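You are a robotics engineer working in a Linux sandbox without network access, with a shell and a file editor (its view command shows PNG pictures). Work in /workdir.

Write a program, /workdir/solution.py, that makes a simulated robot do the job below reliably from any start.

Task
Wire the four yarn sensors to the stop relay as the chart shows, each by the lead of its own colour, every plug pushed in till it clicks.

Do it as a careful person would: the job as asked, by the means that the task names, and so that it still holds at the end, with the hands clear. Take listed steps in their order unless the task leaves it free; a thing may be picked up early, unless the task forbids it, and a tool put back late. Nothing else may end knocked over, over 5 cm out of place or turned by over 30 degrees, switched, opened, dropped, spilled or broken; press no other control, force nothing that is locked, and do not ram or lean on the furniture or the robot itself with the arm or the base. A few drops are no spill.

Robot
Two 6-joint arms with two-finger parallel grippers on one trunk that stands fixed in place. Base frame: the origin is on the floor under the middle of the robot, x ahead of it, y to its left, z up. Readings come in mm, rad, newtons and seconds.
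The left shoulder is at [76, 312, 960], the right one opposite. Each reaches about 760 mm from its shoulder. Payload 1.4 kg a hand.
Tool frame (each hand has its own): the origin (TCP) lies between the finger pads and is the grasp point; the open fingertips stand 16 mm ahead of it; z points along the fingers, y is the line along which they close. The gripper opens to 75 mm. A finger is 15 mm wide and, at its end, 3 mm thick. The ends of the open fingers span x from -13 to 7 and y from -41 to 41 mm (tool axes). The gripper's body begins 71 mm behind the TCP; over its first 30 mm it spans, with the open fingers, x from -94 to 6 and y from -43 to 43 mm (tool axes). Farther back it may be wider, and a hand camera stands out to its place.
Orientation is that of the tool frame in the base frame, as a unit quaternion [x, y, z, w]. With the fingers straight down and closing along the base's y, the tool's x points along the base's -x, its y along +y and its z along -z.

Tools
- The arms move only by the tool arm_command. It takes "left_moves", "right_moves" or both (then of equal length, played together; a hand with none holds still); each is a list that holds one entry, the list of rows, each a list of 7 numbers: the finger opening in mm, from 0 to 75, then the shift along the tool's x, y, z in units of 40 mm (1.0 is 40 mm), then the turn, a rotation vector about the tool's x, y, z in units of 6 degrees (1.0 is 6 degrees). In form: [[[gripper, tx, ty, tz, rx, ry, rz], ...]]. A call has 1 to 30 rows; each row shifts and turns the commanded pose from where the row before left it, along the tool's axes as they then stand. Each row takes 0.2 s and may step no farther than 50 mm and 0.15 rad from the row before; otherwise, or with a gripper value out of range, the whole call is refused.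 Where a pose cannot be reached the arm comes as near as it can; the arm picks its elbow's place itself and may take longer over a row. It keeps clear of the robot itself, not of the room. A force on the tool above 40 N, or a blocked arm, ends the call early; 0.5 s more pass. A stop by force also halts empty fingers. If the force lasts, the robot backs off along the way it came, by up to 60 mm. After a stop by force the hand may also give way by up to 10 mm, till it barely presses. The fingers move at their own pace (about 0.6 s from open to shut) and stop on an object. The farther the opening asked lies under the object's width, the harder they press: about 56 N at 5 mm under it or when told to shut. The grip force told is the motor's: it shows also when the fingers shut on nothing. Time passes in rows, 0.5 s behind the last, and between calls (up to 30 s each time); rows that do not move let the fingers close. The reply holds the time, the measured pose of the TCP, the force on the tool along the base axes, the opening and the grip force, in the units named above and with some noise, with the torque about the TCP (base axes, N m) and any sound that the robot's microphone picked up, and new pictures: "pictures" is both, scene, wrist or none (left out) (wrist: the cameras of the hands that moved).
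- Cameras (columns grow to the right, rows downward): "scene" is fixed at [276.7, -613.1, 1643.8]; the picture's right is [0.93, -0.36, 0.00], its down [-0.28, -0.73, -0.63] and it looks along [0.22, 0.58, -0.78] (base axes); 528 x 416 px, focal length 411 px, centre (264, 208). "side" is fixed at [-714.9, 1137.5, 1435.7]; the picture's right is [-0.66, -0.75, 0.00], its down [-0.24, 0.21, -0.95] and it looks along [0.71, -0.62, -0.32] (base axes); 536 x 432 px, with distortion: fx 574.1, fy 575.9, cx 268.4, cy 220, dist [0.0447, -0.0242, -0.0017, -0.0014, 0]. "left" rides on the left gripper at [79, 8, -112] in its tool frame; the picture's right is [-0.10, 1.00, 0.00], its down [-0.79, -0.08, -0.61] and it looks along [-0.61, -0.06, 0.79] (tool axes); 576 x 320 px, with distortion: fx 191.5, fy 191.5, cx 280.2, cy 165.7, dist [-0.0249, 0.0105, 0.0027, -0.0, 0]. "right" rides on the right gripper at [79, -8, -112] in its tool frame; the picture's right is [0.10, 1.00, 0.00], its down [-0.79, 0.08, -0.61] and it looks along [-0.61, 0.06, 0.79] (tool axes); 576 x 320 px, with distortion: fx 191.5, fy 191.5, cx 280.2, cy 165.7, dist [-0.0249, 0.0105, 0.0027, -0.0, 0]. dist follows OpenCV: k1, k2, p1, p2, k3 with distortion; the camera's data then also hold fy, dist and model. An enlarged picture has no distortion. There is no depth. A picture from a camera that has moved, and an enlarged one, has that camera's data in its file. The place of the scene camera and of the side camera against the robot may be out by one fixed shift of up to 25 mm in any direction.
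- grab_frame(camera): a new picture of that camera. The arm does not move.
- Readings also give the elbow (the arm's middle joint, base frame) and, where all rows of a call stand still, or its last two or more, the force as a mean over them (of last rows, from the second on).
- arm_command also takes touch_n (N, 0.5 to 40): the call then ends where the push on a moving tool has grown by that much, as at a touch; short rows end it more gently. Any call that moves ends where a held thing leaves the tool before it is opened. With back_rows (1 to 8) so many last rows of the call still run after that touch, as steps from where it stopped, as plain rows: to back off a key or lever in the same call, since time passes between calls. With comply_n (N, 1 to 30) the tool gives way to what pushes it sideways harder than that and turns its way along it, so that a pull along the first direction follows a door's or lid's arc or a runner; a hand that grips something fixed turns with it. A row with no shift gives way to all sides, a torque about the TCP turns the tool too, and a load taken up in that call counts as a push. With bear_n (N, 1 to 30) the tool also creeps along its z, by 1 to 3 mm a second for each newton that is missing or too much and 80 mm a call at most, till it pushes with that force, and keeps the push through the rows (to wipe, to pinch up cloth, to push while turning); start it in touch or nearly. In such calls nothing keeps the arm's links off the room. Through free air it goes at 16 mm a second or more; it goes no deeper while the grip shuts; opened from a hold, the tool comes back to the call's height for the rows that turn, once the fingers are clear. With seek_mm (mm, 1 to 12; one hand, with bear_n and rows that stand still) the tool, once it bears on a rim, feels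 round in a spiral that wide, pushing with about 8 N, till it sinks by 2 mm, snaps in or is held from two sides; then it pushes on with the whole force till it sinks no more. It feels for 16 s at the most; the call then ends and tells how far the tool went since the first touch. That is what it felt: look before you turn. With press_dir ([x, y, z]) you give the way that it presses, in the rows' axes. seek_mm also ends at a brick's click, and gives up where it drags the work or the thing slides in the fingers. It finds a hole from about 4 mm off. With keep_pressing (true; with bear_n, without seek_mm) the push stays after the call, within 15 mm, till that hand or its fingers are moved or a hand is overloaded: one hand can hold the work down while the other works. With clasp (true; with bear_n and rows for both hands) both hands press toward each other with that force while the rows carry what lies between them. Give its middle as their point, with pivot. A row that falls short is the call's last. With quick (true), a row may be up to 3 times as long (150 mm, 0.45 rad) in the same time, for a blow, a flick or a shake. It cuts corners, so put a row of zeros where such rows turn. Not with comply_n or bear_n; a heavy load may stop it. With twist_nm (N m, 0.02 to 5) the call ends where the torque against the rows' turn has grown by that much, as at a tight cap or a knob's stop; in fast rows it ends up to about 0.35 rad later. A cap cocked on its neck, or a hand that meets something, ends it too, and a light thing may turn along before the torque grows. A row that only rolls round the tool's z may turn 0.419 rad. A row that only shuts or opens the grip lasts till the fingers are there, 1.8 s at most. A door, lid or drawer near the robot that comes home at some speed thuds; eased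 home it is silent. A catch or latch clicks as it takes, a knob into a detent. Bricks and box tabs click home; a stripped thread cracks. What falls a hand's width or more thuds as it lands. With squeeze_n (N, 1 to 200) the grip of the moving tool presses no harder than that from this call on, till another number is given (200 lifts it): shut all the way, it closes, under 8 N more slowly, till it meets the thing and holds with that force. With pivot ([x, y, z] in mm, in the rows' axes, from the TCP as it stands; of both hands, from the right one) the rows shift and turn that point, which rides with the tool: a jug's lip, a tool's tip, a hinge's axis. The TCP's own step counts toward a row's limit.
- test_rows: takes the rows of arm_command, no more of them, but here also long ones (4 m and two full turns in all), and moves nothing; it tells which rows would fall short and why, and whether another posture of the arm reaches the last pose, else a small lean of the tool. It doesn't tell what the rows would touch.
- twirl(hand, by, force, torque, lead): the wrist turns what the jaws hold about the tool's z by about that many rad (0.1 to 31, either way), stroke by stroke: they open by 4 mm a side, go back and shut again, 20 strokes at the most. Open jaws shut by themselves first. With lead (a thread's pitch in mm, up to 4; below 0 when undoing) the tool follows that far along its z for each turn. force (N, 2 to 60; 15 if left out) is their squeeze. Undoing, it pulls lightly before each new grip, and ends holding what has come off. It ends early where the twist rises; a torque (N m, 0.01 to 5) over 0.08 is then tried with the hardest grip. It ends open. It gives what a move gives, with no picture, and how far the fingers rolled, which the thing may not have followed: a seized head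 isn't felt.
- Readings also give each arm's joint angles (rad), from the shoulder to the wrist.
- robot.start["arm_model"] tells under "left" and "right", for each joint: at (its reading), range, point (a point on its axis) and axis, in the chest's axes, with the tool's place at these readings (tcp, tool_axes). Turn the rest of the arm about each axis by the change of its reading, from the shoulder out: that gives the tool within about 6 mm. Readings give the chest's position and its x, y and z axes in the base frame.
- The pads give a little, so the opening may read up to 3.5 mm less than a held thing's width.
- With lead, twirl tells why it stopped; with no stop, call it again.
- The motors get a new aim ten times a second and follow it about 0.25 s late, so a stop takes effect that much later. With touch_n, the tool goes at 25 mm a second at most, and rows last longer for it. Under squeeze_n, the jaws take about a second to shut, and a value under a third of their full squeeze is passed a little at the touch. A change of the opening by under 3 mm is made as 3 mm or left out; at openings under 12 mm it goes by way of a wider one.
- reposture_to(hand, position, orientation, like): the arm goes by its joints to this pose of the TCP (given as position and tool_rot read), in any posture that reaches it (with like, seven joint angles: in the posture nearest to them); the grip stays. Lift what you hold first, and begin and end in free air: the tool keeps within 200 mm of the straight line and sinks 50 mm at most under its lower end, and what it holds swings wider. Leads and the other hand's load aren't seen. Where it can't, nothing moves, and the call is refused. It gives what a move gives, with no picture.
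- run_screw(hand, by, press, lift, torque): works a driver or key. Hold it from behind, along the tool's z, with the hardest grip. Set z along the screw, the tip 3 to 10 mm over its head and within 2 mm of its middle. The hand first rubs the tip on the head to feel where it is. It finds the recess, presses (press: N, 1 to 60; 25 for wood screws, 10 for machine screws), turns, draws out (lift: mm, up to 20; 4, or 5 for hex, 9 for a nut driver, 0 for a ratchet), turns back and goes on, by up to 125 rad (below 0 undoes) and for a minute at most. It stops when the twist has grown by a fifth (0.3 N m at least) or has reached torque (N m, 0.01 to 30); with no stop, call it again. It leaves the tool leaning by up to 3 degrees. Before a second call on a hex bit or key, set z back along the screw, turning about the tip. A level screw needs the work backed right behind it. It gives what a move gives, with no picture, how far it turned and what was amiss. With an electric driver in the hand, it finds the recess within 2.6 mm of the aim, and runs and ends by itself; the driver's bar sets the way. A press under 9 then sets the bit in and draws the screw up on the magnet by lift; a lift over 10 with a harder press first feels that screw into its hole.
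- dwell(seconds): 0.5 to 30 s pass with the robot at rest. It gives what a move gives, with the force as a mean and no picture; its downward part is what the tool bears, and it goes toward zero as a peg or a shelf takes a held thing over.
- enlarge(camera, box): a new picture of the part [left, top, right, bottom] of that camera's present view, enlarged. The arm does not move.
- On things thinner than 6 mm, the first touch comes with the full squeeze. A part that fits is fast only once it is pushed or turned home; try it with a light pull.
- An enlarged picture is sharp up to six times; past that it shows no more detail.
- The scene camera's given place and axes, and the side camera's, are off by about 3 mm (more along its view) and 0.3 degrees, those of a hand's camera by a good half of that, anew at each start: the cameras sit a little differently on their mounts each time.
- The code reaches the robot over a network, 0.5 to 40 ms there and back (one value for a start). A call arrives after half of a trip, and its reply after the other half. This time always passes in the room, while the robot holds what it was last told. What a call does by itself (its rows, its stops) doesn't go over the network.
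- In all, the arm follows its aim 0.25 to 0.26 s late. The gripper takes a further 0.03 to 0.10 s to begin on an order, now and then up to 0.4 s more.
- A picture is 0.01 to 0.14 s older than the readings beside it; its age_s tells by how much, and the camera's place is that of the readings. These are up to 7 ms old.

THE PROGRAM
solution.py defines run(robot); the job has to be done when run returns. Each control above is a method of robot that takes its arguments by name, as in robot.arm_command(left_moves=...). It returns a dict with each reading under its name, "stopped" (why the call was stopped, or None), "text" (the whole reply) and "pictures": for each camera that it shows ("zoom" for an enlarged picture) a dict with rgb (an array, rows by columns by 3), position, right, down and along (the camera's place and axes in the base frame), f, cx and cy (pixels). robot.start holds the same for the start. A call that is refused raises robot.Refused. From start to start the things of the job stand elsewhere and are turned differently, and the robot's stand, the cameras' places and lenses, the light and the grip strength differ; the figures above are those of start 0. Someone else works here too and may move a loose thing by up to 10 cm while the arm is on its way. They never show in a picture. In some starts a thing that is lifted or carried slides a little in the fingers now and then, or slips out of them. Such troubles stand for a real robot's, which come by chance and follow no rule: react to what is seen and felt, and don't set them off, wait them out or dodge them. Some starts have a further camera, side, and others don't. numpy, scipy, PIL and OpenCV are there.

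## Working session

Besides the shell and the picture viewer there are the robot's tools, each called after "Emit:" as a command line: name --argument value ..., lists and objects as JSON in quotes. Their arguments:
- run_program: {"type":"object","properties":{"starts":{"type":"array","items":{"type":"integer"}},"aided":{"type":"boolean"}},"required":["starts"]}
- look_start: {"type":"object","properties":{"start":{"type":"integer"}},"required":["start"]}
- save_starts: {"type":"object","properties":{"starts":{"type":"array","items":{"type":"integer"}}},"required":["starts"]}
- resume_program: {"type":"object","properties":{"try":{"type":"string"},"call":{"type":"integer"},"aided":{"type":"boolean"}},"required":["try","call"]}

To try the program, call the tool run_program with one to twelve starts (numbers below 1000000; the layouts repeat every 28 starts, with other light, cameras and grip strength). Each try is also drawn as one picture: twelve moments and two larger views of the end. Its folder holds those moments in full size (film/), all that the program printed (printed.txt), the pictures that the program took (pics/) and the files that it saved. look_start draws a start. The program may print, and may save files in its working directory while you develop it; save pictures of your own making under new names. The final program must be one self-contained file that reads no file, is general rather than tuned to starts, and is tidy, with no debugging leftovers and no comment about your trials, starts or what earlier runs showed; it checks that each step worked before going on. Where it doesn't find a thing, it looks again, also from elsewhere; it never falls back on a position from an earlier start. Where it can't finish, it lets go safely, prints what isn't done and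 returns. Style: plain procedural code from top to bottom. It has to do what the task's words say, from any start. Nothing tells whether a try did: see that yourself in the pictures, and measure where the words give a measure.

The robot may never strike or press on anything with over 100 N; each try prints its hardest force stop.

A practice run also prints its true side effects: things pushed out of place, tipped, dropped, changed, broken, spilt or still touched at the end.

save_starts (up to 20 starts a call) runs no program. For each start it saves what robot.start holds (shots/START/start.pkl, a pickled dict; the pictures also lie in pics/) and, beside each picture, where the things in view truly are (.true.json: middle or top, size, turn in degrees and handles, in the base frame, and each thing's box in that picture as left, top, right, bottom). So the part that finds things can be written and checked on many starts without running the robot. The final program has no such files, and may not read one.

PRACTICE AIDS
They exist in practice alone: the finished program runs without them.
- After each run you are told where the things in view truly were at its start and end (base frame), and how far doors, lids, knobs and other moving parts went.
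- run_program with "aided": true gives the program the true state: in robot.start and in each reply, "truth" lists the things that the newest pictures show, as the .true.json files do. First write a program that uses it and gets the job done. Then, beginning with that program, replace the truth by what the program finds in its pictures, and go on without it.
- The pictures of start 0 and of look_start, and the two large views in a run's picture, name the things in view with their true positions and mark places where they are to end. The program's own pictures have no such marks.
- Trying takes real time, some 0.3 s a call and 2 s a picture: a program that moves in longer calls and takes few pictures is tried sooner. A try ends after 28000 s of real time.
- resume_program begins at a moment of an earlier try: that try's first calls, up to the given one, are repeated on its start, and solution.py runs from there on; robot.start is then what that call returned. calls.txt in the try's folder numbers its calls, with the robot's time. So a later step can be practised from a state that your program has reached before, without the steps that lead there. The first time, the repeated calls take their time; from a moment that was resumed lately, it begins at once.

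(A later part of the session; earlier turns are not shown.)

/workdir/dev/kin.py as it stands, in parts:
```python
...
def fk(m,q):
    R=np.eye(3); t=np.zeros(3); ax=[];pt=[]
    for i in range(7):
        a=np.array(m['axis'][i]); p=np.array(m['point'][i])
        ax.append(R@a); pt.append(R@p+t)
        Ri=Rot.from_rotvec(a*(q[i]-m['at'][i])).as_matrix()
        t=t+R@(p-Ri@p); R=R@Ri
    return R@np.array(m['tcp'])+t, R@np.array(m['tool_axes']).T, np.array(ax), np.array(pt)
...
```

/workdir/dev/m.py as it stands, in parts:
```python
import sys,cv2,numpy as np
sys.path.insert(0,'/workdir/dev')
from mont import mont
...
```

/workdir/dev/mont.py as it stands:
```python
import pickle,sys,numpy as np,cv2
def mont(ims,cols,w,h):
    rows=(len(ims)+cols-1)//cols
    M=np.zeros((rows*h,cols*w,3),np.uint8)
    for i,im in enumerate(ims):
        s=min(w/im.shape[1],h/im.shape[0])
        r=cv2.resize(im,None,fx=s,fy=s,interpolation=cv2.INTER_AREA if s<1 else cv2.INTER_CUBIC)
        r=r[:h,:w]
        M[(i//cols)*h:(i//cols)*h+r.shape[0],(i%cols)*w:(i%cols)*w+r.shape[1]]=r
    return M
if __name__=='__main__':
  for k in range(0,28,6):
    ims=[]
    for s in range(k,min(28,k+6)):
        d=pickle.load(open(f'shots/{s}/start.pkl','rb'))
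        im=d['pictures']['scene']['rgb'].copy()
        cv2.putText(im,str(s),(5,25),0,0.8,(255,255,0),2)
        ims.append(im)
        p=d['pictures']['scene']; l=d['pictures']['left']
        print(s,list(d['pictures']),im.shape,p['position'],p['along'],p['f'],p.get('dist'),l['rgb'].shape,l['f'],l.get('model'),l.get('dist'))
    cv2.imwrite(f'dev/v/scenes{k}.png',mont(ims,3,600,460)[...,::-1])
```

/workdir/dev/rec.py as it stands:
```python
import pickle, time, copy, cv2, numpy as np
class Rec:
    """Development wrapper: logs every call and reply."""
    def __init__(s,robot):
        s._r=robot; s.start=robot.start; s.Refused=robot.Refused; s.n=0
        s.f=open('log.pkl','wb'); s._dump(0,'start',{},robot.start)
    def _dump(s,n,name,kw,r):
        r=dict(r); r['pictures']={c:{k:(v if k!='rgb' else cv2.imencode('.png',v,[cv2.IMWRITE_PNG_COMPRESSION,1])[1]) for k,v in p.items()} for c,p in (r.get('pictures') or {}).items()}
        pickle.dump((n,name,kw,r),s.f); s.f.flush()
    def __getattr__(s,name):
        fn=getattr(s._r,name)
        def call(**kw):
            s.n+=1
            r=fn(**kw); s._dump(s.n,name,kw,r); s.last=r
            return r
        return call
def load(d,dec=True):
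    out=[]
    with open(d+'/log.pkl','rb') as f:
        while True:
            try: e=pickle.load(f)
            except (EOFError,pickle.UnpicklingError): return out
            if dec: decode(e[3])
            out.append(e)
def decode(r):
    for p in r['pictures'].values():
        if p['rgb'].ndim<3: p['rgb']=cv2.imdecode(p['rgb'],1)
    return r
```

Emit:
run_program --starts '[14,21,20]'

```text
start 14: the program ran to its end; ended at 68 s after 118 calls; force stops 0; side effects: none; picture: runs/006_start14/film.png
truly, at the start (base frame, mm): red lead middle [568.0, 403.0, 743.0]; red plug middle [708.0, 432.0, 746.0], turned -83.0 degrees; red plug middle [696.0, 392.0, 746.0], turned -89.0 degrees; yellow lead middle [615.0, 328.0, 742.0]; yellow plug middle [748.0, 298.0, 746.0], turned -110.0 degrees; yellow plug middle [732.0, 255.0, 746.0], turned -113.0 degrees; green lead middle [404.0, -304.0, 742.0]; green plug middle [537.0, -274.0, 746.0], turned -87.0 degrees; green plug middle [540.0, -320.0, 746.0], turned -87.0 degrees; blue lead middle [636.0, -342.0, 742.0]; blue plug middle [760.0, -284.0, 746.0], turned -74.0 degrees; blue plug middle [772.0, -328.0, 746.0], turned -74.0 degrees
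truly, at the end (base frame, mm): red lead middle [568.0, 403.0, 743.0]; red plug middle [708.0, 432.0, 746.0], turned -83.0 degrees; red plug middle [696.0, 392.0, 746.0], turned -89.0 degrees; yellow lead middle [615.0, 328.0, 742.0]; yellow plug middle [748.0, 298.0, 746.0], turned -110.0 degrees; yellow plug middle [732.0, 255.0, 746.0], turned -113.0 degrees; green lead middle [404.0, -304.0, 742.0]; green plug middle [537.0, -274.0, 746.0], turned -87.0 degrees; green plug middle [540.0, -320.0, 746.0], turned -87.0 degrees; blue lead middle [636.0, -342.0, 742.0]; blue plug middle [760.0, -284.0, 746.0], turned -74.0 degrees; blue plug middle [772.0, -328.0, 746.0], turned -74.0 degrees

start 21: the program ran to its end; ended at 69 s after 118 calls; force stops 0; side effects: none; picture: runs/006_start21/film.png
truly, at the start (base frame, mm): red lead middle [439.0, 389.0, 742.0]; red plug middle [572.0, 417.0, 746.0], turned -87.0 degrees; red plug middle [574.0, 370.0, 746.0], turned -84.0 degrees; yellow lead middle [515.0, 360.0, 743.0]; yellow plug middle [634.0, 408.0, 746.0], turned -85.0 degrees; yellow plug middle [659.0, 367.0, 746.0], turned -80.0 degrees; green lead middle [660.0, -160.0, 742.0]; green plug middle [784.0, -220.0, 746.0], turned -126.0 degrees; green plug middle [757.0, -257.0, 746.0], turned -126.0 degrees; blue lead middle [552.0, -474.0, 742.0]; blue plug middle [647.0, -375.0, 746.0], turned -53.0 degrees; blue plug middle [674.0, -412.0, 746.0], turned -53.0 degrees
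truly, at the end (base frame, mm): red lead middle [439.0, 389.0, 742.0]; red plug middle [572.0, 417.0, 746.0], turned -87.0 degrees; red plug middle [574.0, 370.0, 746.0], turned -84.0 degrees; yellow lead middle [515.0, 360.0, 743.0]; yellow plug middle [634.0, 408.0, 746.0], turned -85.0 degrees; yellow plug middle [659.0, 367.0, 746.0], turned -80.0 degrees; green lead middle [660.0, -160.0, 742.0]; green plug middle [784.0, -220.0, 746.0], turned -126.0 degrees; green plug middle [757.0, -257.0, 746.0], turned -126.0 degrees; blue lead middle [552.0, -474.0, 742.0]; blue plug middle [647.0, -375.0, 746.0], turned -53.0 degrees; blue plug middle [674.0, -412.0, 746.0], turned -53.0 degrees

start 20: the program ran to its end; ended at 68 s after 118 calls; force stops 0; side effects: none; picture: runs/006_start20/film.png
truly, at the start (base frame, mm): red lead middle [617.0, 521.0, 742.0]; red plug middle [754.0, 500.0, 746.0], turned -107.0 degrees; red plug middle [736.0, 458.0, 746.0], turned -115.0 degrees; yellow lead middle [606.0, 454.0, 743.0]; yellow plug middle [727.0, 388.0, 746.0], turned -129.0 degrees; yellow plug middle [698.0, 352.0, 746.0], turned -130.0 degrees; green lead middle [561.0, -270.0, 742.0]; green plug middle [675.0, -194.0, 746.0], turned -66.0 degrees; green plug middle [694.0, -236.0, 746.0], turned -66.0 degrees; blue lead middle [385.0, -399.0, 742.0]; blue plug middle [511.0, -345.0, 746.0], turned -77.0 degrees; blue plug middle [521.0, -390.0, 746.0], turned -77.0 degrees
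truly, at the end (base frame, mm): red lead middle [617.0, 521.0, 742.0]; red plug middle [754.0, 500.0, 746.0], turned -107.0 degrees; red plug middle [736.0, 458.0, 746.0], turned -115.0 degrees; yellow lead middle [606.0, 454.0, 743.0]; yellow plug middle [727.0, 388.0, 746.0], turned -129.0 degrees; yellow plug middle [698.0, 352.0, 746.0], turned -130.0 degrees; green lead middle [561.0, -270.0, 742.0]; green plug middle [675.0, -194.0, 746.0], turned -66.0 degrees; green plug middle [694.0, -236.0, 746.0], turned -66.0 degrees; blue lead middle [385.0, -399.0, 742.0]; blue plug middle [511.0, -345.0, 746.0], turned -77.0 degrees; blue plug middle [521.0, -390.0, 746.0], turned -77.0 degrees
```

```bash
cd /workdir; cat > dev/sh.py <<'EOF'
# sh.py run cols n n n ... : montage of logged pictures
import sys,cv2,numpy as np,glob
sys.path.insert(0,'/workdir/dev')
from mont import mont
from rec import load,decode
d=sorted(glob.glob('/workdir/runs/'+sys.argv[1]))[-1]; cols=int(sys.argv[2])
ns=[]
for a in sys.argv[3:]:
    if '-' in a: x,y=a.split('-'); ns+=range(int(x),int(y)+1)
    else: ns.append(int(a))
L={e[0]:e for e in load(d,False)}
ims=[]
for n in ns:
    if n not in L: continue
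    for c,p in decode(L[n][3])['pictures'].items():
        im=p['rgb'].copy(); cv2.putText(im,f"{n} {L[n][2].get('camera',c)}",(3,14),0,0.5,(255,255,0),1); ims.append(im)
w=max(i.shape[1] for i in ims); h=max(i.shape[0] for i in ims)
s=min(1,1800/(w*cols))
cv2.imwrite('/workdir/dev/v/a.png',mont(ims,cols,int(w*s),int(h*s))[...,::-1])
EOF
python3 dev/sh.py 006_start21 3 1-6 10-12 16-18
```

```text
(no output)
```

View /workdir/dev/v/a.png

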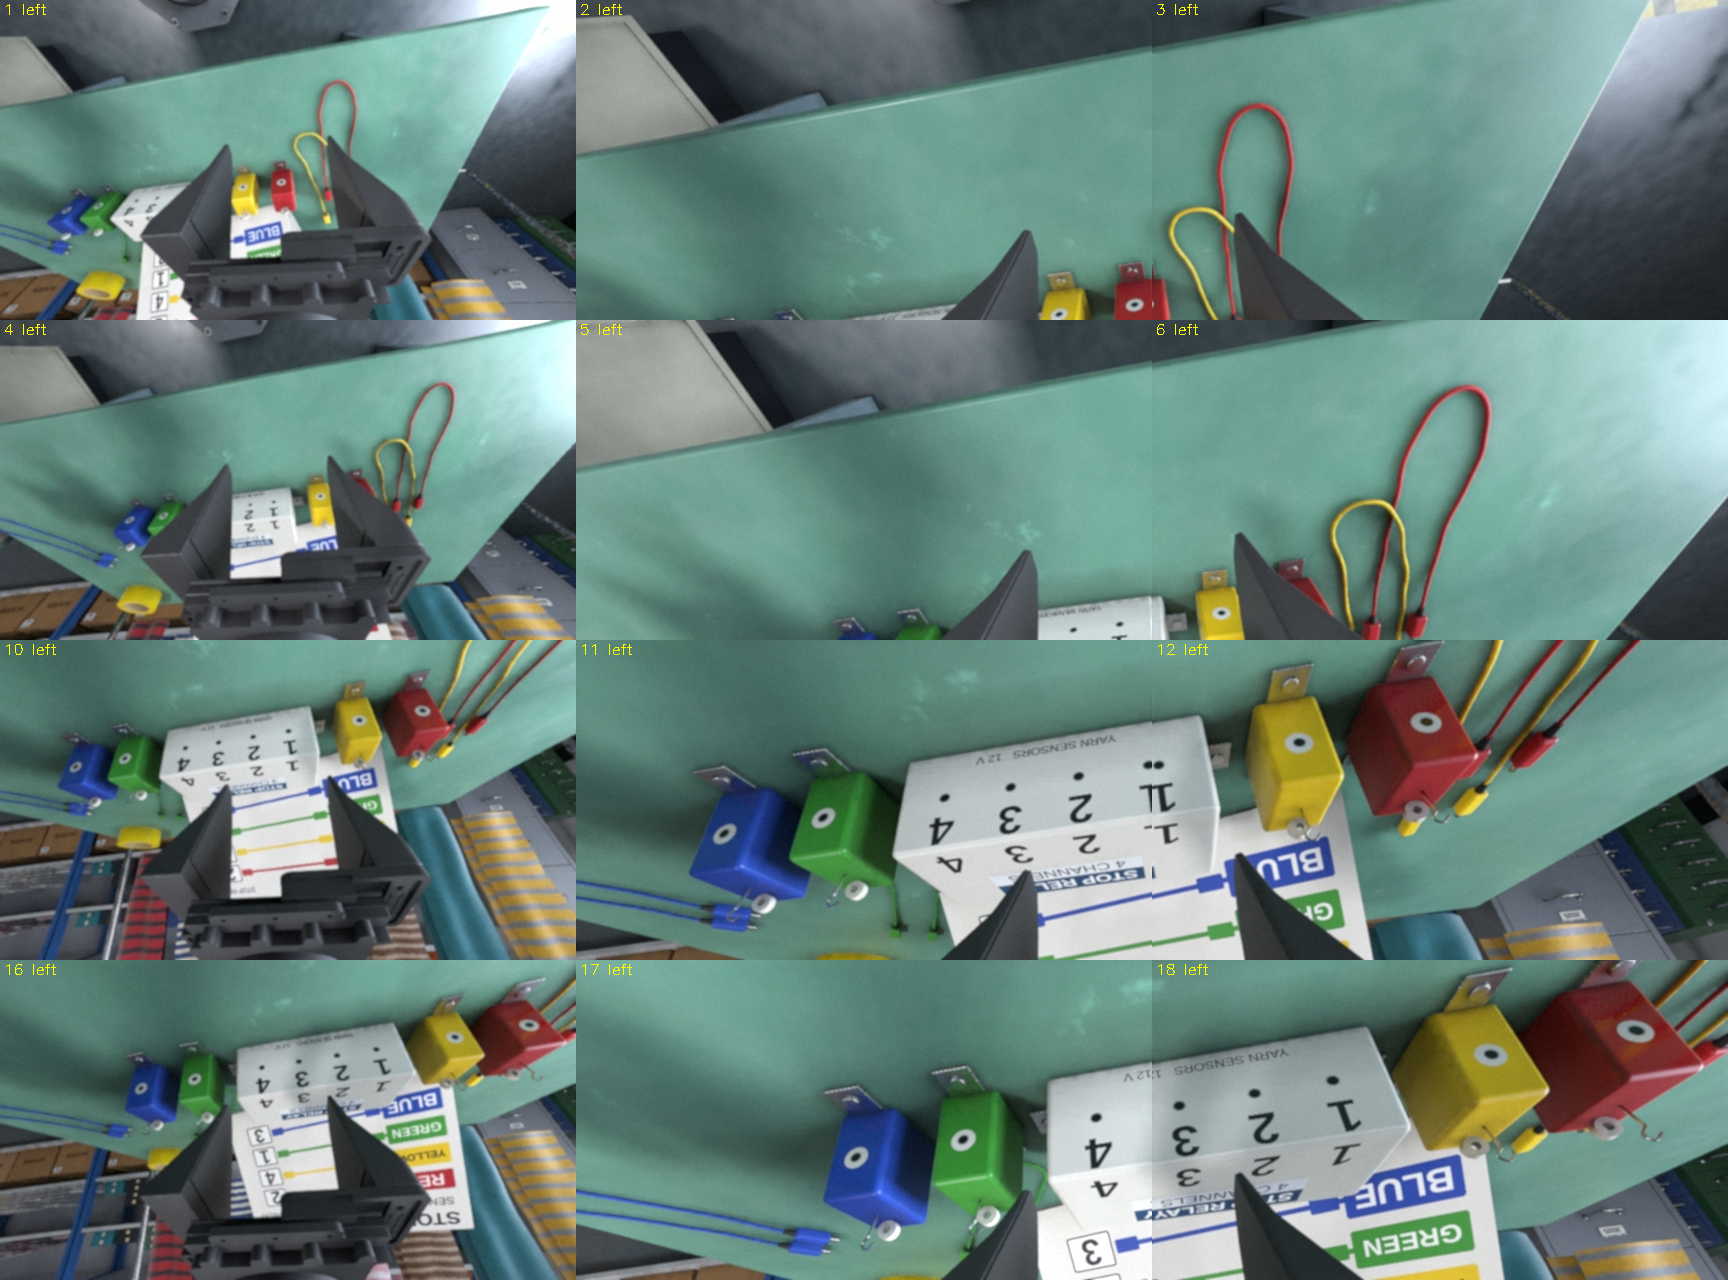

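```bash
cd /workdir; cat > dev/ba.py <<'EOF'
import sys,cv2,numpy as np,pickle
sys.path.insert(0,'/workdir/dev')
from rec import load
from scipy.spatial.transform import Rotation as Rot
np.set_printoptions(suppress=True,precision=2,linewidth=170)
d=sys.argv[1]; L=load(d)
sift=cv2.SIFT_create(contrastThreshold=0.02)
def norm(p,uv):
    K=np.array([[p['f'],0,p['cx']],[0,p.get('fy',p['f']),p['cy']],[0,0,1]])
    return cv2.undistortPointsIter(uv.reshape(-1,1,2).astype(float)+0.5,K,np.array(p.get('dist',np.zeros(5)),float),None,None,(3,30,1e-6)).reshape(-1,2)
V=[]
for k in range(34):
    e=L[1+3*k]; h='left' if k<17 else 'right'
    ps=[e[3]['pictures'][h],L[2+3*k][3]['pictures']['zoom'],L[3+3*k][3]['pictures']['zoom']]
    X=[];D=[];W=[]
    for p in ps:
        g=cv2.resize(cv2.cvtColor(p['rgb'],cv2.COLOR_RGB2GRAY),None,fx=2,fy=2,interpolation=cv2.INTER_CUBIC)
        kp,ds=sift.detectAndCompute(g,None)
        if not kp: continue
        uv=(np.array([q.pt for q in kp])+0.25)/2-0.5; x=norm(p,uv); sz=np.array([q.size for q in kp])
        ok=~((abs(x[:,0])<0.85)&(x[:,1]>np.minimum(0.3,-0.22+np.maximum(0,abs(x[:,0])-0.33))))&(sz<16)
        X.append(x[ok]);D.append(ds[ok]);W.append(np.full(ok.sum(),p['f']))
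    p=ps[1]
    V.append(dict(x=np.vstack(X),d=np.vstack(D),w=np.hstack(W),R=np.array([p['right'],p['down'],p['along']]).T,c=p['position'],tcp=np.array(e[3][h+'_position']),Rt=Rot.from_quat(e[3][h+'_tool_rot']).as_matrix(),q=e[3][h+'_joint angles']))
for v in V: v['R']=Rot.from_matrix(v['R']).as_matrix()
bf=cv2.BFMatcher(); par={}
def find(a):
    while par.setdefault(a,a)!=a: a=par[a]
    return a
for i in range(34):
    for j in range(i):
        m=[a for a,b in bf.knnMatch(V[i]['d'],V[j]['d'],2) if a.distance<0.75*b.distance]
        if len(m)<20: continue
        a=np.array([V[i]['x'][q.queryIdx] for q in m]); b=np.array([V[j]['x'][q.trainIdx] for q in m])
        E,inl=cv2.findEssentialMat(a,b,np.eye(3),cv2.RANSAC,0.999,0.004)
        if inl is None or inl.sum()<18 or inl.mean()<0.45: continue
        for q,o in zip(m,inl[:,0]):
            if o: par[find((i,q.queryIdx))]=find((j,q.trainIdx))
T={}
for a in list(par): T.setdefault(find(a),[]).append(a)
T=[t for t in T.values() if len(t)>=3 and len({a for a,b in t})>=len(t)*0.75]
ci=np.array([a for t in T for a,b in t]); pi=np.array([k for k,t in enumerate(T) for _ in t]); ob=np.array([V[a]['x'][b] for t in T for a,b in t]); w=np.array([V[a]['w'][b] for t in T for a,b in t])
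print(len(T),len(ci),np.bincount(ci))
R=np.array([v['R'] for v in V]); C=np.array([v['c'] for v in V]); R0=R.copy(); C0=C.copy()
b=np.c_[ob,np.ones(len(ob))]; b/=np.linalg.norm(b,axis=1)[:,None]
P=np.zeros((len(T),3))
for k in range(len(T)):
    o=np.where(pi==k)[0][0]; r=R[ci[o]]@b[o]; P[k]=C[ci[o]]+r*min(900,(C[ci[o]][2]-760)/max(1e-3,-r[2]))
def skew(v): 
    S=np.zeros(v.shape+(3,)); S[...,0,1]=-v[...,2];S[...,0,2]=v[...,1];S[...,1,0]=v[...,2];S[...,1,2]=-v[...,0];S[...,2,0]=-v[...,1];S[...,2,1]=v[...,0]; return S
for it in range(120):
    dv=P[pi]-C[ci]; n=np.linalg.norm(dv,axis=1); u=dv/n[:,None]; rb=np.einsum('nij,nj->ni',R[ci],b)
    r=(u-rb)*w[:,None]; e=np.linalg.norm(r,axis=1); s=max(0.4,20*0.9**it); ww=1/(1+(e/s)**2)/0.3**2*min(1,0.4/s)**2
    Jp=(np.eye(3)-u[:,:,None]*u[:,None,:])*(w/n)[:,None,None]; Jc=np.concatenate([-Jp,skew(rb)*w[:,None,None]],2)
    A=np.zeros((34,6,6)); np.add.at(A,ci,np.einsum('nki,nkj,n->nij',Jc,Jc,ww)); ga=np.zeros((34,6)); np.add.at(ga,ci,np.einsum('nki,nk,n->ni',Jc,r,ww))
    pr=np.r_[[1/10.**2]*3,[1/0.06**2]*3]; A+=np.diag(pr); ga+=pr*np.c_[C-C0,Rot.from_matrix(R@R0.transpose(0,2,1)).as_rotvec()]
    B=np.zeros((len(T),3,3)); np.add.at(B,pi,np.einsum('nki,nkj,n->nij',Jp,Jp,ww)); gb=np.zeros((len(T),3)); np.add.at(gb,pi,np.einsum('nki,nk,n->ni',Jp,r,ww))
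    B+=np.eye(3)*(1e-6+1e-4*np.trace(B,axis1=1,axis2=2))[:,None,None]
    Wm=np.zeros((34,len(T),6,3)); np.add.at(Wm,(ci,pi),np.einsum('nki,nkj,n->nij',Jc,Jp,ww)); Bi=np.linalg.inv(B)
    WB=(Wm@Bi[None]).transpose(0,2,1,3).reshape(204,-1); Wf=Wm.transpose(0,2,1,3).reshape(204,-1)
    S=-WB@Wf.T
    for k in range(34): S[6*k:6*k+6,6*k:6*k+6]+=A[k]
    dc=-np.linalg.solve(S,ga.ravel()-WB@gb.ravel()) if it>4 else np.zeros(204)
    dp=-np.einsum('nij,nj->ni',Bi,gb+(Wf.T@dc).reshape(-1,3)); dc=dc.reshape(34,6)
    P+=dp*np.minimum(1,80/np.linalg.norm(dp,axis=1))[:,None]; C+=dc[:,:3]; R=Rot.from_rotvec(dc[:,3:]).as_matrix()@R
print('median',np.median(e))
for k,v in enumerate(V):
    dR=R[k]@R0[k].T; t=C[k]+dR@(v['tcp']-C0[k]); v['dR']=dR; v['true']=t; v['C']=C[k]; v['Rc']=R[k]; v['n']=((ci==k)&(e<1)).sum()
    print(k,v['n'],v['tcp'],'dpos',t-v['tcp'],'rot base',np.degrees(Rot.from_matrix(dR).as_rotvec()),'tool',v['Rt'].T@np.degrees(Rot.from_matrix(dR).as_rotvec()))
    del v['d']
pickle.dump((V,P),open(d+'/ba.pkl','wb'))
EOF
time python3 dev/ba.py runs/006_start20
```

```text
1649 8813 [ 36  48 208 410 260 475 471 524 357 426  77  25   2  28   0  55   7  76 123 357 736 481 640 515 601 613 789 242   8  14   4  20 138  47]
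median 0.15231856480770609
0 34 [328.8 298.6 928.9] dpos [-13.3  -14.21  -3.97] rot base [-0.26  0.89 -0.99] tool [0.25 0.89 0.99]
1 45 [329.4 148.8 931.2] dpos [-4.57 -6.51 -1.84] rot base [ 0.5   0.24 -1.  ] tool [-0.5   0.25  1.  ]
2 183 [398.5  99.9 929.9] dpos [-5.63 -0.22 -0.71] rot base [ 1.61  0.51 -0.7 ] tool [-1.37  0.51  1.09]
3 369 [430.3  99.5 898.7] dpos [-6.86  1.04  0.36] rot base [ 2.38  0.66 -0.17] tool [-1.98  0.66  1.32]
4 238 [429.4 200.9 877.8] dpos [-12.98  -7.36   0.36] rot base [ 2.    1.03 -0.33] tool [-1.57  1.03  1.29]
5 423 [428.6  -0.2 881.5] dpos [-1.15  6.36  2.56] rot base [ 2.74  0.28 -0.24] tool [-2.24  0.29  1.59]
6 426 [430.1 -60.  882.3] dpos [1.9  9.87 2.68] rot base [ 2.87  0.09 -0.3 ] tool [-2.33  0.09  1.7 ]
7 473 [429.3   0.7 879.1] dpos [-2.57  5.17  2.46] rot base [ 2.76  0.3  -0.43] tool [-2.18  0.29  1.76]
8 323 [429.   99.9 856.7] dpos [-7.54 -1.13  2.45] rot base [ 2.45  0.65 -0.37] tool [-1.94  0.64  1.56]
9 387 [428.7 100.8 896.1] dpos [-7.57 -0.87  0.71] rot base [ 2.45  0.65 -0.4 ] tool [-1.92  0.64  1.58]
10 67 [351.6  99.2 859.2] dpos [-2.6  -0.36  3.74] rot base [ 2.52  0.92 -0.33] tool [-2.16  0.01  1.62]
11 16 [400.1 249.7 880.2] dpos [-12.31   0.06   4.2 ] rot base [ 0.57  0.92 -2.95] tool [1.63 1.06 2.47]
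12 0 [519.5 348.1 900.9] dpos [ 0.8  -0.62  1.68] rot base [-0.39 -0.34  0.07] tool [ 0.05 -0.51 -0.09]
13 26 [501.  302.  897.2] dpos [-19.88  -8.48  -0.98] rot base [-0.41  0.99 -2.36] tool [ 1.62 -0.21  2.01]
14 0 [351.3 448.3 898.9] dpos [0. 0. 0.] rot base [0. 0. 0.] tool [0. 0. 0.]
15 52 [330.1 149.3 929.2] dpos [-4.82 -6.62 -1.93] rot base [ 0.57  0.26 -0.98] tool [-0.57  0.26  0.99]
16 6 [244.3 480.  989.8] dpos [-17.41 -22.6   -8.34] rot base [-1.65  1.19 -1.35] tool [1.64 1.18 1.37]
17 73 [ 330.5 -300.7  930.8] dpos [13.12 11.92  2.96] rot base [-0.14 -1.11 -1.69] tool [ 0.14 -1.11  1.69]
18 109 [ 328.6 -149.   929.5] dpos [7.24 4.66 0.59] rot base [-0.34 -0.54 -1.64] tool [ 0.33 -0.56  1.64]
19 322 [ 399.4 -100.2  930.1] dpos [2.12 4.73 1.12] rot base [ 0.47 -0.26 -1.38] tool [-0.1  -0.27  1.45]
20 670 [430.7 -99.1 898.8] dpos [1.35 4.75 4.12] rot base [ 1.31 -0.2  -0.8 ] tool [-0.75 -0.19  1.35]
21 439 [ 429.3 -199.9  881.1] dpos [ 5.27 10.99  7.68] rot base [ 1.44 -0.49 -0.6 ] tool [-0.95 -0.47  1.24]
22 581 [430.3  -0.9 880.8] dpos [-2.63 -0.47  2.17] rot base [ 1.1  -0.05 -0.71] tool [-0.6  -0.05  1.16]
23 459 [431.3  58.5 882.2] dpos [-5.09 -3.15  0.53] rot base [ 0.99  0.01 -0.75] tool [-0.48  0.    1.15]
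24 536 [430.1  -1.9 878.8] dpos [-3.26  0.51  2.15] rot base [ 1.09 -0.09 -0.63] tool [-0.63 -0.09  1.09]
25 552 [ 431.2 -100.8  859. ] dpos [1.06 4.79 6.15] rot base [ 1.28 -0.28 -0.62] tool [-0.8  -0.27  1.18]
26 700 [ 430.2 -101.6  898.1] dpos [0.99 5.72 4.19] rot base [ 1.3  -0.26 -0.67] tool [-0.8  -0.25  1.23]
27 212 [351.3 -99.6 857.8] dpos [ 5.68 -1.76  5.86] rot base [ 1.16 -0.75 -0.97] tool [-0.69 -0.31  1.51]
28 1 [ 399.5 -249.   879.4] dpos [ 13.95 -16.38   1.89] rot base [-2.13 -2.72 -3.86] tool [ 4.86 -0.71  1.65]
29 9 [ 521.4 -348.6  902.2] dpos [ 22.53 -59.37   0.98] rot base [ -7.41  -1.9  -25.8 ] tool [13.52  3.42 23.01]
30 0 [ 500.6 -301.1  897.8] dpos [-3.52  1.17  1.57] rot base [0.67 0.67 1.04] tool [-1.02 -0.54 -0.81]
31 13 [ 352.5 -448.5  899.4] dpos [ 15.52 -74.91 -16.97] rot base [-12.29  -0.78 -22.83] tool [15.44  7.31 19.52]
32 118 [ 330.  -150.1  930.1] dpos [7.01 5.05 0.32] rot base [-0.36 -0.58 -1.65] tool [ 0.36 -0.6   1.65]
33 37 [ 243.8 -482.1  989.8] dpos [27.63 17.57  1.84] rot base [-0.34 -1.65 -1.48] tool [ 0.33 -1.64  1.5 ]
real	1m15.478s
user	1m29.111s
sys	0m2.346s
```

```bash
cd /workdir; (python3 dev/ba.py runs/006_start14 | head -3 &  python3 dev/ba.py runs/006_start21 | head -3; wait); cat > dev/fiterr.py <<'EOF'
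import sys,numpy as np,pickle
sys.path.insert(0,'/workdir/dev')
from rec import load
from kin import fk
from scipy.spatial.transform import Rotation as Rot
from scipy.optimize import least_squares
np.set_printoptions(suppress=True,precision=2,linewidth=170)
for d in sys.argv[1:]:
    V,P=pickle.load(open(d+'/ba.pkl','rb')); st=load(d,False)[0][3]; M=st['arm_model']
    idx=[k for k in range(34) if V[k]['n']>30]
    def res(x,show=False):
        G=Rot.from_rotvec(x[:3]).as_matrix(); out=[]
        for k in idx:
            v=V[k]; a=k//17; m=M[('left','right')[a]]; o=x[7+12*a:19+12*a]
            q=np.array(v['q']); p0,R0,ax,pt=fk(m,q); p1,R1,_,_=fk(m,q+np.insert(o[:6],2,0))
            dR=R1@R0.T@v['Rt']@Rot.from_rotvec(o[9:12]).as_matrix()@v['Rt'].T; p=v['tcp']+p1-p0+v['Rt']@o[6:9]
            tp=(1+x[6])*G@(v['true']-[450,0,800])+[450,0,800]+x[3:6]
            e=np.r_[tp-p,np.degrees(Rot.from_matrix(G@v['dR']@dR.T).as_rotvec())]
            if show: print(k,v['n'],v['tcp'],'fk-read',p0+st['chest position']-v['tcp'],'true err',tp-v['tcp'],np.degrees(Rot.from_matrix(G@v['dR']).as_rotvec()),'res',e)
            out+=list(e/[1,1,1,.15,.15,.15])+list((p-v['tcp'])/20)
        return np.r_[out,x[7:]/np.tile([.04]*6+[2]*3+[.003]*3,2)]
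    r=least_squares(res,np.zeros(31),loss='soft_l1',x_scale='jac'); res(r.x,d==sys.argv[1]); x=r.x
    print(d,'cost',r.cost,len(idx),'gauge',np.degrees(x[:3]),x[3:7]); 
    for a in (0,1): o=x[7+12*a:19+12*a]; print('  joints',np.degrees(o[:6]),o[6:9],np.degrees(o[9:]))
    pickle.dump(x,open(d+'/gauge.pkl','wb'))
EOF
python3 dev/fiterr.py runs/006_start20 runs/006_start14 runs/006_start21
```

```text
1948 9167 [ 31  52 156 398 272 551 505 561 395 440  76   5   7   6   4  61  10  78 123 322 799 517 642 490 687 646 846 294   6  14   6  19 121  27]
median 0.13269234616588832
0 31 [327.9 297.6 932.6] dpos [ -3.68 -17.29   0.83] rot base [ 0.79 -0.55 -2.69] tool [-0.8  -0.56  2.69]
1988 9986 [ 41  98 219 652 317 686 568 692 535 710 185   0   0   8   3 100   8  74 107 257 699 470 613 551 669 574 730 269   6   0  21   0  94  30]
median 0.14798858082855257
0 37 [328.6 299.9 931.2] dpos [  5.91 -22.5    2.53] rot base [-1.7  -0.8   1.27] tool [ 1.7  -0.81 -1.27]
0 34 [328.8 298.6 928.9] fk-read [0.24 0.03 0.07] true err [-1.93  7.6  -2.72] [ 0.82  1.98 -3.21] res [-0.62  1.57 -0.24  0.15 -0.22  0.09]
1 45 [329.4 148.8 931.2] fk-read [-0.15  0.66 -0.17] true err [ 1.51  7.99 -3.29] [ 1.57  1.31 -3.23] res [ 0.28 -0.11  0.16  0.02 -0.39  0.06]
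2 183 [398.5  99.9 929.9] fk-read [-0.4  -0.13 -0.41] true err [ 1.98  9.46 -4.35] [ 2.68  1.56 -2.94] res [ 0.2   0.35  0.35  0.05 -0.05  0.08]
3 369 [430.3  99.5 898.7] fk-read [-0.09 -0.26  0.07] true err [ 1.67 10.12 -5.35] [ 3.46  1.69 -2.42] res [ 0.45  0.53 -0.25 -0.04  0.09  0.09]
4 238 [429.4 200.9 877.8] fk-read [ 0.04 -0.05 -0.06] true err [-1.37  6.91 -4.44] [ 3.09  2.07 -2.57] res [-0.53 -1.59  0.35  0.02  0.11 -0.1 ]
5 423 [428.6  -0.2 881.5] fk-read [ 0.16  0.02 -0.11] true err [ 3.43 11.03 -5.78] [ 3.81  1.3  -2.49] res [ 0.7   0.54 -0.01 -0.01  0.08  0.01]
6 426 [430.1 -60.  882.3] fk-read [-0.25  0.06 -0.18] true err [ 4.41 11.62 -6.78] [ 3.94  1.11 -2.55] res [ 0.74  0.76 -0.5   0.02  0.06 -0.03]
7 473 [429.3   0.7 879.1] fk-read [ 0.32 -0.27  0.51] true err [ 1.91  9.9  -5.99] [ 3.83  1.32 -2.68] res [-0.78 -0.62 -0.28  0.01  0.06 -0.17]
8 323 [429.   99.9 856.7] fk-read [-0.11 -0.05  0.09] true err [ 0.06  8.75 -5.2 ] [ 3.53  1.68 -2.62] res [-0.65 -1.14 -0.11  0.    0.07 -0.13]
9 387 [428.7 100.8 896.1] fk-read [ 0.31  0.14 -0.04] true err [ 0.79  8.32 -5.07] [ 3.52  1.68 -2.65] res [-0.38 -1.27 -0.03 -0.01  0.06 -0.16]
10 67 [351.6  99.2 859.2] fk-read [-0.1   0.06  0.09] true err [ 1.58 12.38 -2.27] [ 3.6   1.95 -2.57] res [ 0.84  1.43  0.9  -0.05 -0.    0.02]
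15 52 [330.1 149.3 929.2] fk-read [0.26 0.38 0.31] true err [ 1.26  7.92 -3.48] [ 1.64  1.34 -3.22] res [ 0.05 -0.23 -0.06  0.07 -0.39  0.07]
17 73 [ 330.5 -300.7  930.8] fk-read [0.4  0.09 0.34] true err [ 2.52  4.78 -6.93] [ 0.89 -0.01 -3.92] res [-1.07 -0.54 -0.44 -0.   -0.27 -0.14]
18 109 [ 328.6 -149.   929.5] fk-read [-0.04 -0.21 -0.3 ] true err [ 2.11  4.87 -6.55] [ 0.71  0.55 -3.87] res [-0.13 -0.11 -0.21  0.07 -0.22 -0.08]
19 322 [ 399.4 -100.2  930.1] fk-read [-0.15  0.36  0.01] true err [ 2.18  4.61 -6.35] [ 1.52  0.82 -3.61] res [-0.26 -0.35 -0.1   0.01 -0.   -0.12]
20 670 [430.7 -99.1 898.8] fk-read [0.48 0.06 0.5 ] true err [ 2.38  4.01 -5.32] [ 2.37  0.86 -3.05] res [ 0.45 -0.49  0.25  0.02  0.1  -0.09]
21 439 [ 429.3 -199.9  881.1] fk-read [-0.51 -0.29 -0.6 ] true err [ 2.28  5.87 -4.31] [ 2.49  0.57 -2.85] res [ 0.22  1.09  0.63 -0.02  0.05  0.05]
22 581 [430.3  -0.9 880.8] fk-read [-0.28 -0.13 -0.71] true err [ 1.62  3.85 -6.37] [ 2.16  1.02 -2.95] res [ 0.1  -0.24 -0.25 -0.07  0.09  0.05]
23 459 [431.3  58.5 882.2] fk-read [-0.2   0.07 -0.55] true err [ 1.41  3.97 -6.9 ] [ 2.05  1.07 -2.99] res [-0.24 -0.19 -0.34 -0.1   0.08  0.04]
24 536 [430.1  -1.9 878.8] fk-read [-0.19 -0.1  -0.8 ] true err [ 0.91  4.9  -6.48] [ 2.15  0.97 -2.87] res [-0.61  0.85 -0.31 -0.08  0.08  0.13]
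25 552 [ 431.2 -100.8  859. ] fk-read [ 0.32  0.19 -0.28] true err [ 1.31  4.72 -5.17] [ 2.34  0.78 -2.87] res [-0.03  0.59  0.23 -0.03  0.04  0.08]
26 700 [ 430.2 -101.6  898.1] fk-read [0.14 0.18 0.04] true err [ 1.91  4.96 -5.29] [ 2.36  0.8  -2.91] res [-0.    0.46  0.27 -0.01  0.06  0.03]
27 212 [351.3 -99.6 857.8] fk-read [-0.15  0.21 -0.2 ] true err [ 2.05  1.   -4.12] [ 2.21  0.32 -3.22] res [ 0.67 -1.21  1.14  0.02 -0.07 -0.07]
32 118 [ 330.  -150.1  930.1] fk-read [ 0.29 -0.18 -0.06] true err [ 1.92  5.18 -6.85] [ 0.69  0.51 -3.88] res [-0.36  0.18 -0.5   0.02 -0.25 -0.1 ]
33 37 [ 243.8 -482.1  989.8] fk-read [-0.06  0.13 -0.4 ] true err [ 7.46  3.74 -7.16] [ 0.68 -0.56 -3.72] res [ 1.01 -0.23 -0.09 -0.09  0.01  0.07]
runs/006_start20 cost 34.925795721161926 25 gauge [ 1.07  1.08 -2.23] [  3.78   5.14 -13.01   0.05]
  joints [-0.47  0.97 -0.19  1.36  0.68 -3.74] [-3.89 -1.    0.14] [-0.06  0.03  0.02]
  joints [-0.03  0.41  0.68 -0.86 -1.17  3.75] [-3.55 -0.83  1.7 ] [ 0.29 -0.02  0.02]
runs/006_start14 cost 42.04237145363228 24 gauge [-0.6   1.07  1.16] [  8.86  -1.48 -18.25   0.07]
  joints [-0.93  0.38  0.49 -0.7  -2.52  1.46] [-3.28 -0.55  3.54] [-0.01  0.23 -0.  ]
  joints [ 0.26  1.04 -0.36  0.58  0.6  -2.95] [-4.65  0.91  5.  ] [ 0.06  0.02 -0.01]
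runs/006_start21 cost 42.49326365310546 24 gauge [-0.38  1.67 -0.43] [  7.9   -1.25 -17.42   0.07]
  joints [-0.21  0.25  0.29  0.38  0.22 -3.08] [-4.83 -1.61  3.07] [-0.09  0.32  0.02]
  joints [ 0.3   0.97 -0.37  1.79  0.56 -2.44] [-11.42   3.27   3.78] [ 0.18  0.09 -0.02]
```

```bash
cd /workdir; cat > dev/geo.py <<'EOF'
import sys,numpy as np,pickle,cv2
sys.path.insert(0,'/workdir/dev')
from rec import load
from scipy.spatial.transform import Rotation as Rot
np.set_printoptions(suppress=True,precision=2,linewidth=170)
def cams(d):
    V,P=pickle.load(open(d+'/ba.pkl','rb')); x=pickle.load(open(d+'/gauge.pkl','rb')); L=load(d); G=Rot.from_rotvec(x[:3]).as_matrix(); out={}
    for k,v in enumerate(V):
        if v['n']<150: continue
        for n in (2+3*k,3+3*k):
            p=dict(L[n][3]['pictures']['zoom']); p['R']=G@v['Rc']; p['C']=(1+x[6])*G@(v['C']-[450,0,800])+[450,0,800]+x[3:6]; out[n]=p
    return out,L
def proj(p,P):
    X=(P-p['C'])@p['R']; return X[...,:2]/X[...,2:]*p['f']+[p['cx']-.5,p['cy']-.5]
def ray(p,uv):
    uv=np.atleast_2d(uv); r=np.c_[(uv-[p['cx']-.5,p['cy']-.5])/p['f'],np.ones(len(uv))]@p['R'].T; return r/np.linalg.norm(r,axis=1)[:,None]
def blobs(p):
    g=cv2.GaussianBlur(p['rgb'].min(2).astype(np.float32),(0,0),0.8); bg=cv2.morphologyEx(g,cv2.MORPH_CLOSE,cv2.getStructuringElement(cv2.MORPH_ELLIPSE,(21,21)))
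    m=((g<0.55*bg)&(bg>70)).astype(np.uint8); n,lab,st,c=cv2.connectedComponentsWithStats(m); o=[]
    for i in range(1,n):
        if 20<st[i,4]<400:
            xy=np.argwhere(lab==i); cv=np.cov(xy.T); 
            if st[i,4]/(4*np.pi*np.sqrt(np.linalg.det(cv))+1e-6)>0.93 and np.linalg.cond(cv)<4: o.append(c[i])
    return np.array(o).reshape(-1,2)
def tri(os,rs):
    A=sum(np.eye(3)-np.outer(r,r) for r in rs); b=sum((np.eye(3)-np.outer(r,r))@o for o,r in zip(os,rs)); return np.linalg.solve(A+1e-9*np.eye(3),b)
if __name__=='__main__':
  for d in sys.argv[1:]:
    Cs,L=cams(d); O=[];Rr=[]
    for n,p in Cs.items():
        for r in ray(p,blobs(p)): O.append(p['C']);Rr.append(r)
    O=np.array(O);Rr=np.array(Rr); H=[]; rng=np.random.default_rng(0)
    for k in range(8):
        best=[]
        for it in range(3000):
            i=rng.choice(len(O),2,False); X=tri(O[i],Rr[i])
            if not 755<X[2]<795: continue
            inl=np.where(np.linalg.norm(np.cross(X-O,Rr),axis=1)<0.7)[0]
            if len(inl)>len(best): best=inl
        X=tri(O[best],Rr[best]); H.append(np.r_[X,len(best)]); far=np.linalg.norm(np.cross(X-O,Rr),axis=1)>3; O=O[far];Rr=Rr[far]
    H=np.array(sorted(H,key=lambda h:-h[1])); c=H[2:6,:3].mean(0); ey=H[0,:3]-H[-1,:3]; ey/=np.linalg.norm(ey); ex=np.cross(ey,[0,0,1]); ex/=np.linalg.norm(ex); ez=np.cross(ex,ey); F=np.array([ex,ey,ez])
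    print(c,ey); print(np.c_[(H[:,:3]-c)@F.T,H[:,3]].T)
    pickle.dump((c,F),open(d+'/row.pkl','wb'))
EOF
python3 dev/geo.py runs/006_start20 runs/006_start14 runs/006_start21; python3 dev/sh.py 006_start14 4 108 112 116 109 113 117 104 107
```

```text
[482.82  56.23 777.73] [-0.01  1.    0.  ]
[[   0.02   -0.03    0.02    0.03   -0.02   -0.03   -0.04    0.02]
 [ 227.94  153.87   67.46   22.47  -22.49  -67.43 -153.73 -227.6 ]
 [  -0.01    0.04   -0.02   -0.01    0.01    0.02    0.09   -0.01]
 [   9.     14.     18.     17.     17.     16.     15.     15.  ]]
[482.93  -0.57 777.62] [-0.  1.  0.]
[[   0.     -0.09    0.01    0.      0.02   -0.03   -0.06    0.  ]
 [ 227.78  153.67   67.39   22.45  -22.47  -67.37 -153.66 -227.49]
 [  -0.01    0.07    0.     -0.     -0.01    0.01    0.06   -0.01]
 [  15.     17.     17.     18.     18.     17.     16.     14.  ]]
[481.3   52.46 781.58] [-0.01  1.   -0.  ]
[[   0.03   -0.01   -0.1     0.08   -0.02    0.03   -0.15    0.03]
 [ 227.63  153.71   67.29   22.46  -22.44  -67.3  -153.39 -227.2 ]
 [  -0.01    0.03    0.08   -0.04   -0.01   -0.03    0.15   -0.01]
 [   9.     11.     16.     14.     16.     16.     17.     15.  ]]
```

View /workdir/dev/v/a.png

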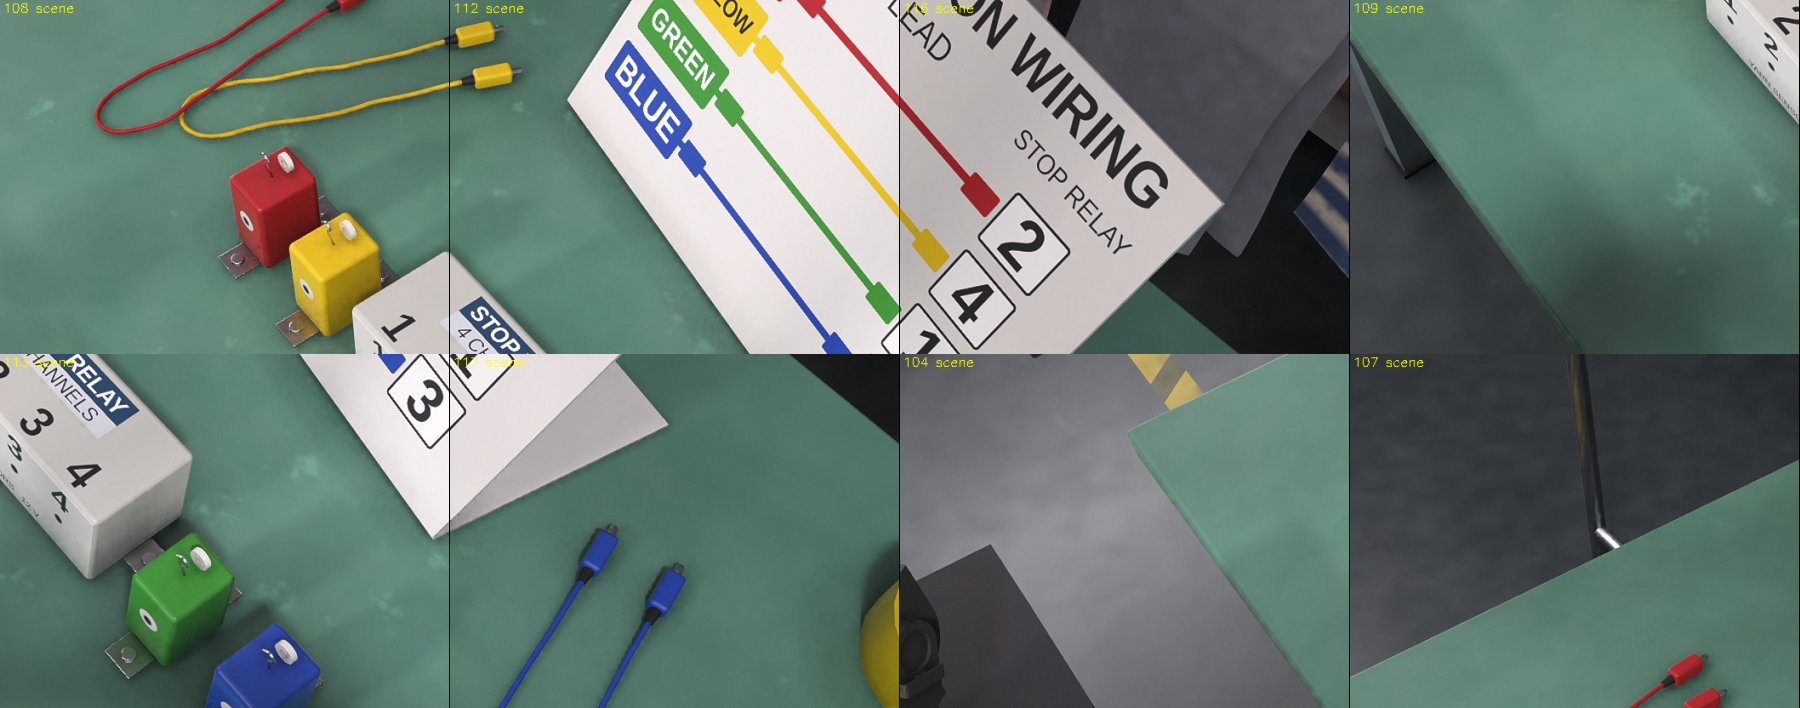

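```bash
cd /workdir; cat > dev/geo2.py <<'EOF'
from geo import *
d='runs/006_start20'; Cs,L=cams(d); c,F=pickle.load(open(d+'/row.pkl','rb'))
def ortho(fn,u,v,s=3.2):
    U,Vv=np.meshgrid(np.arange(u[0],u[1],-1/s),np.arange(v[0],v[1],-1/s)); P=fn(U,Vv)@F+c; st=[]
    for n,p in Cs.items():
        uv=proj(p,P).astype(np.float32); im=cv2.remap(p['rgb'],uv[...,0],uv[...,1],cv2.INTER_CUBIC).astype(np.float32)
        x=(uv-[p['cx'],p['cy']])/p['f']
        bad=(uv[...,0]<1)|(uv[...,0]>574)|(uv[...,1]<1)|(uv[...,1]>318)|((abs(x[...,0])<0.6)&(x[...,1]>-0.17)); im[bad]=np.nan; st.append(im)
    im=np.nan_to_num(np.nanmedian(st,0)).astype(np.uint8)
    for a in range(u[1],u[0],10):
        x=int((u[0]-a)*s); cv2.line(im,(x,0),(x,8 if a%50 else 14),(255,0,255),1)
        if a%50==0: cv2.putText(im,str(a),(x+2,22),0,0.4,(255,0,255),1)
        for b in range(v[1],v[0],10): cv2.circle(im,(x,int((v[0]-b)*s)),0,(255,0,255),-1)
    for b in range(v[1],v[0],10): cv2.putText(im,str(b),(0,int((v[0]-b)*s)+4),0,0.4,(255,0,255),1)
    return im
a=ortho(lambda U,V:np.dstack([0*U,U,V]),(270,-270),(50,-50))
b=ortho(lambda U,V:np.dstack([V,U,0*U+34]),(270,-270),(90,-10))
e=ortho(lambda U,V:np.dstack([V,U,0*U-38]),(270,-270),(20,-40))
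cv2.imwrite('dev/v/a.png',np.vstack([a,b,e])[...,::-1])
EOF
PYTHONPATH=dev python3 dev/geo2.py 2>/dev/null
```

```text
(no output)
```

View /workdir/dev/v/a.png

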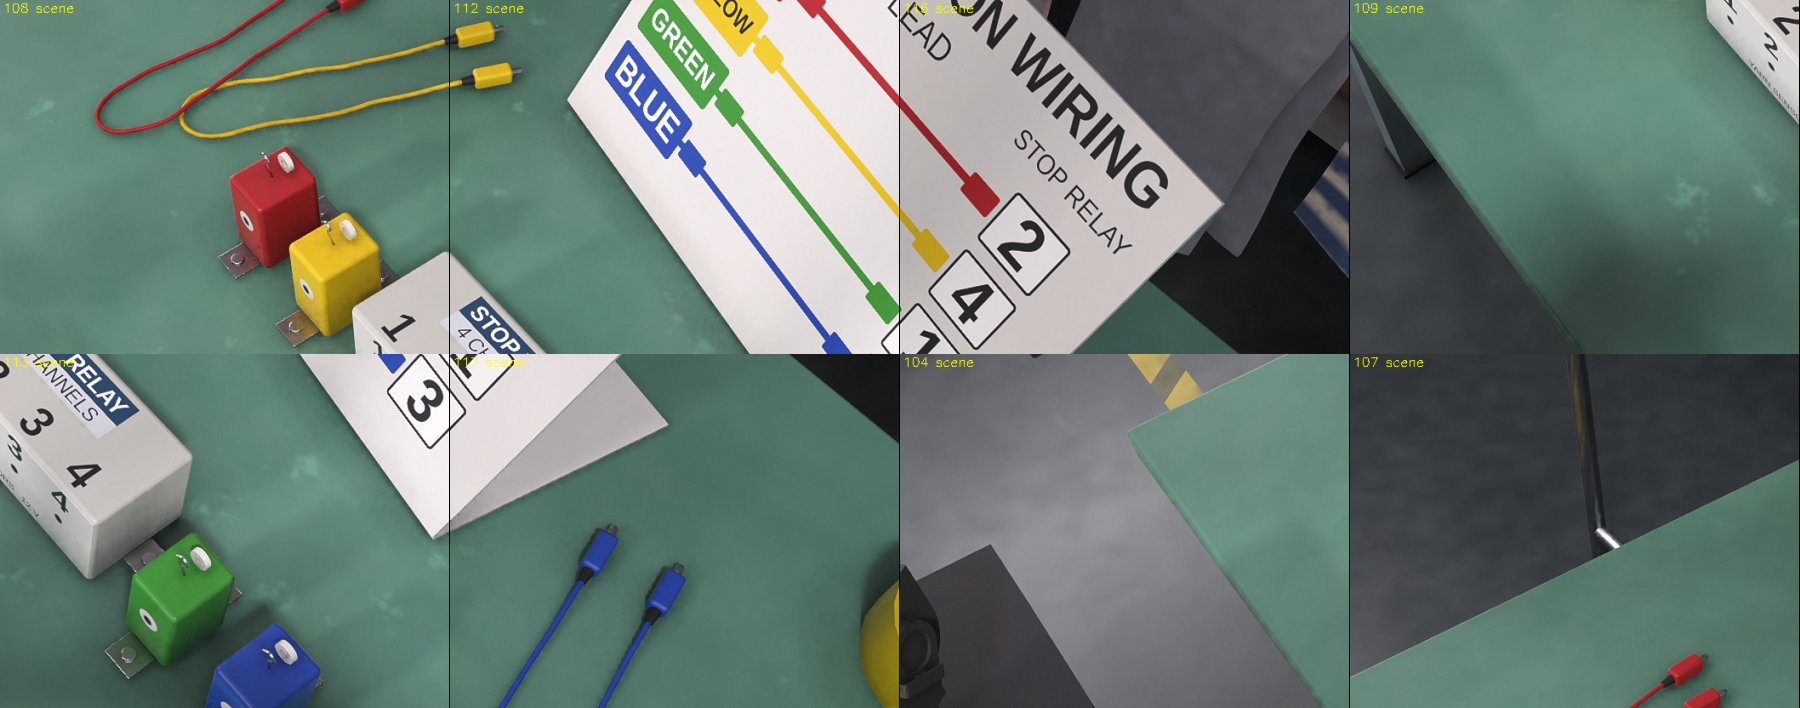

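```bash
cd /workdir; rm dev/v/a.png; sed -i 's/im=np.nan_to_num(np.nanmedian(st,0)).astype(np.uint8)/im=np.nan_to_num(sum(np.nan_to_num(i) for i in st)\/sum(np.isfinite(i)+1e-9 for i in st)).clip(0,255).astype(np.uint8)/' dev/geo2.py; PYTHONPATH=dev python3 dev/geo2.py 2>&1 | tail -5; echo rc $?
```

```text
  File "/workdir/dev/geo2.py", line 1, in <module>
    from geo import *
  File "/workdir/dev/geo.py", line 1, in <module>
    import sys,numpy as np,pickle,cv2
ModuleNotFoundError: No module named 'cv2'
rc 0
```

View /workdir/dev/v/a.png

```text
The path /workdir/dev/v/a.png does not exist. Please provide a valid path.
```

```bash
cd /workdir; python3 dev/geo2.py 2>&1 | tail -5
```

```text
(no output)
```

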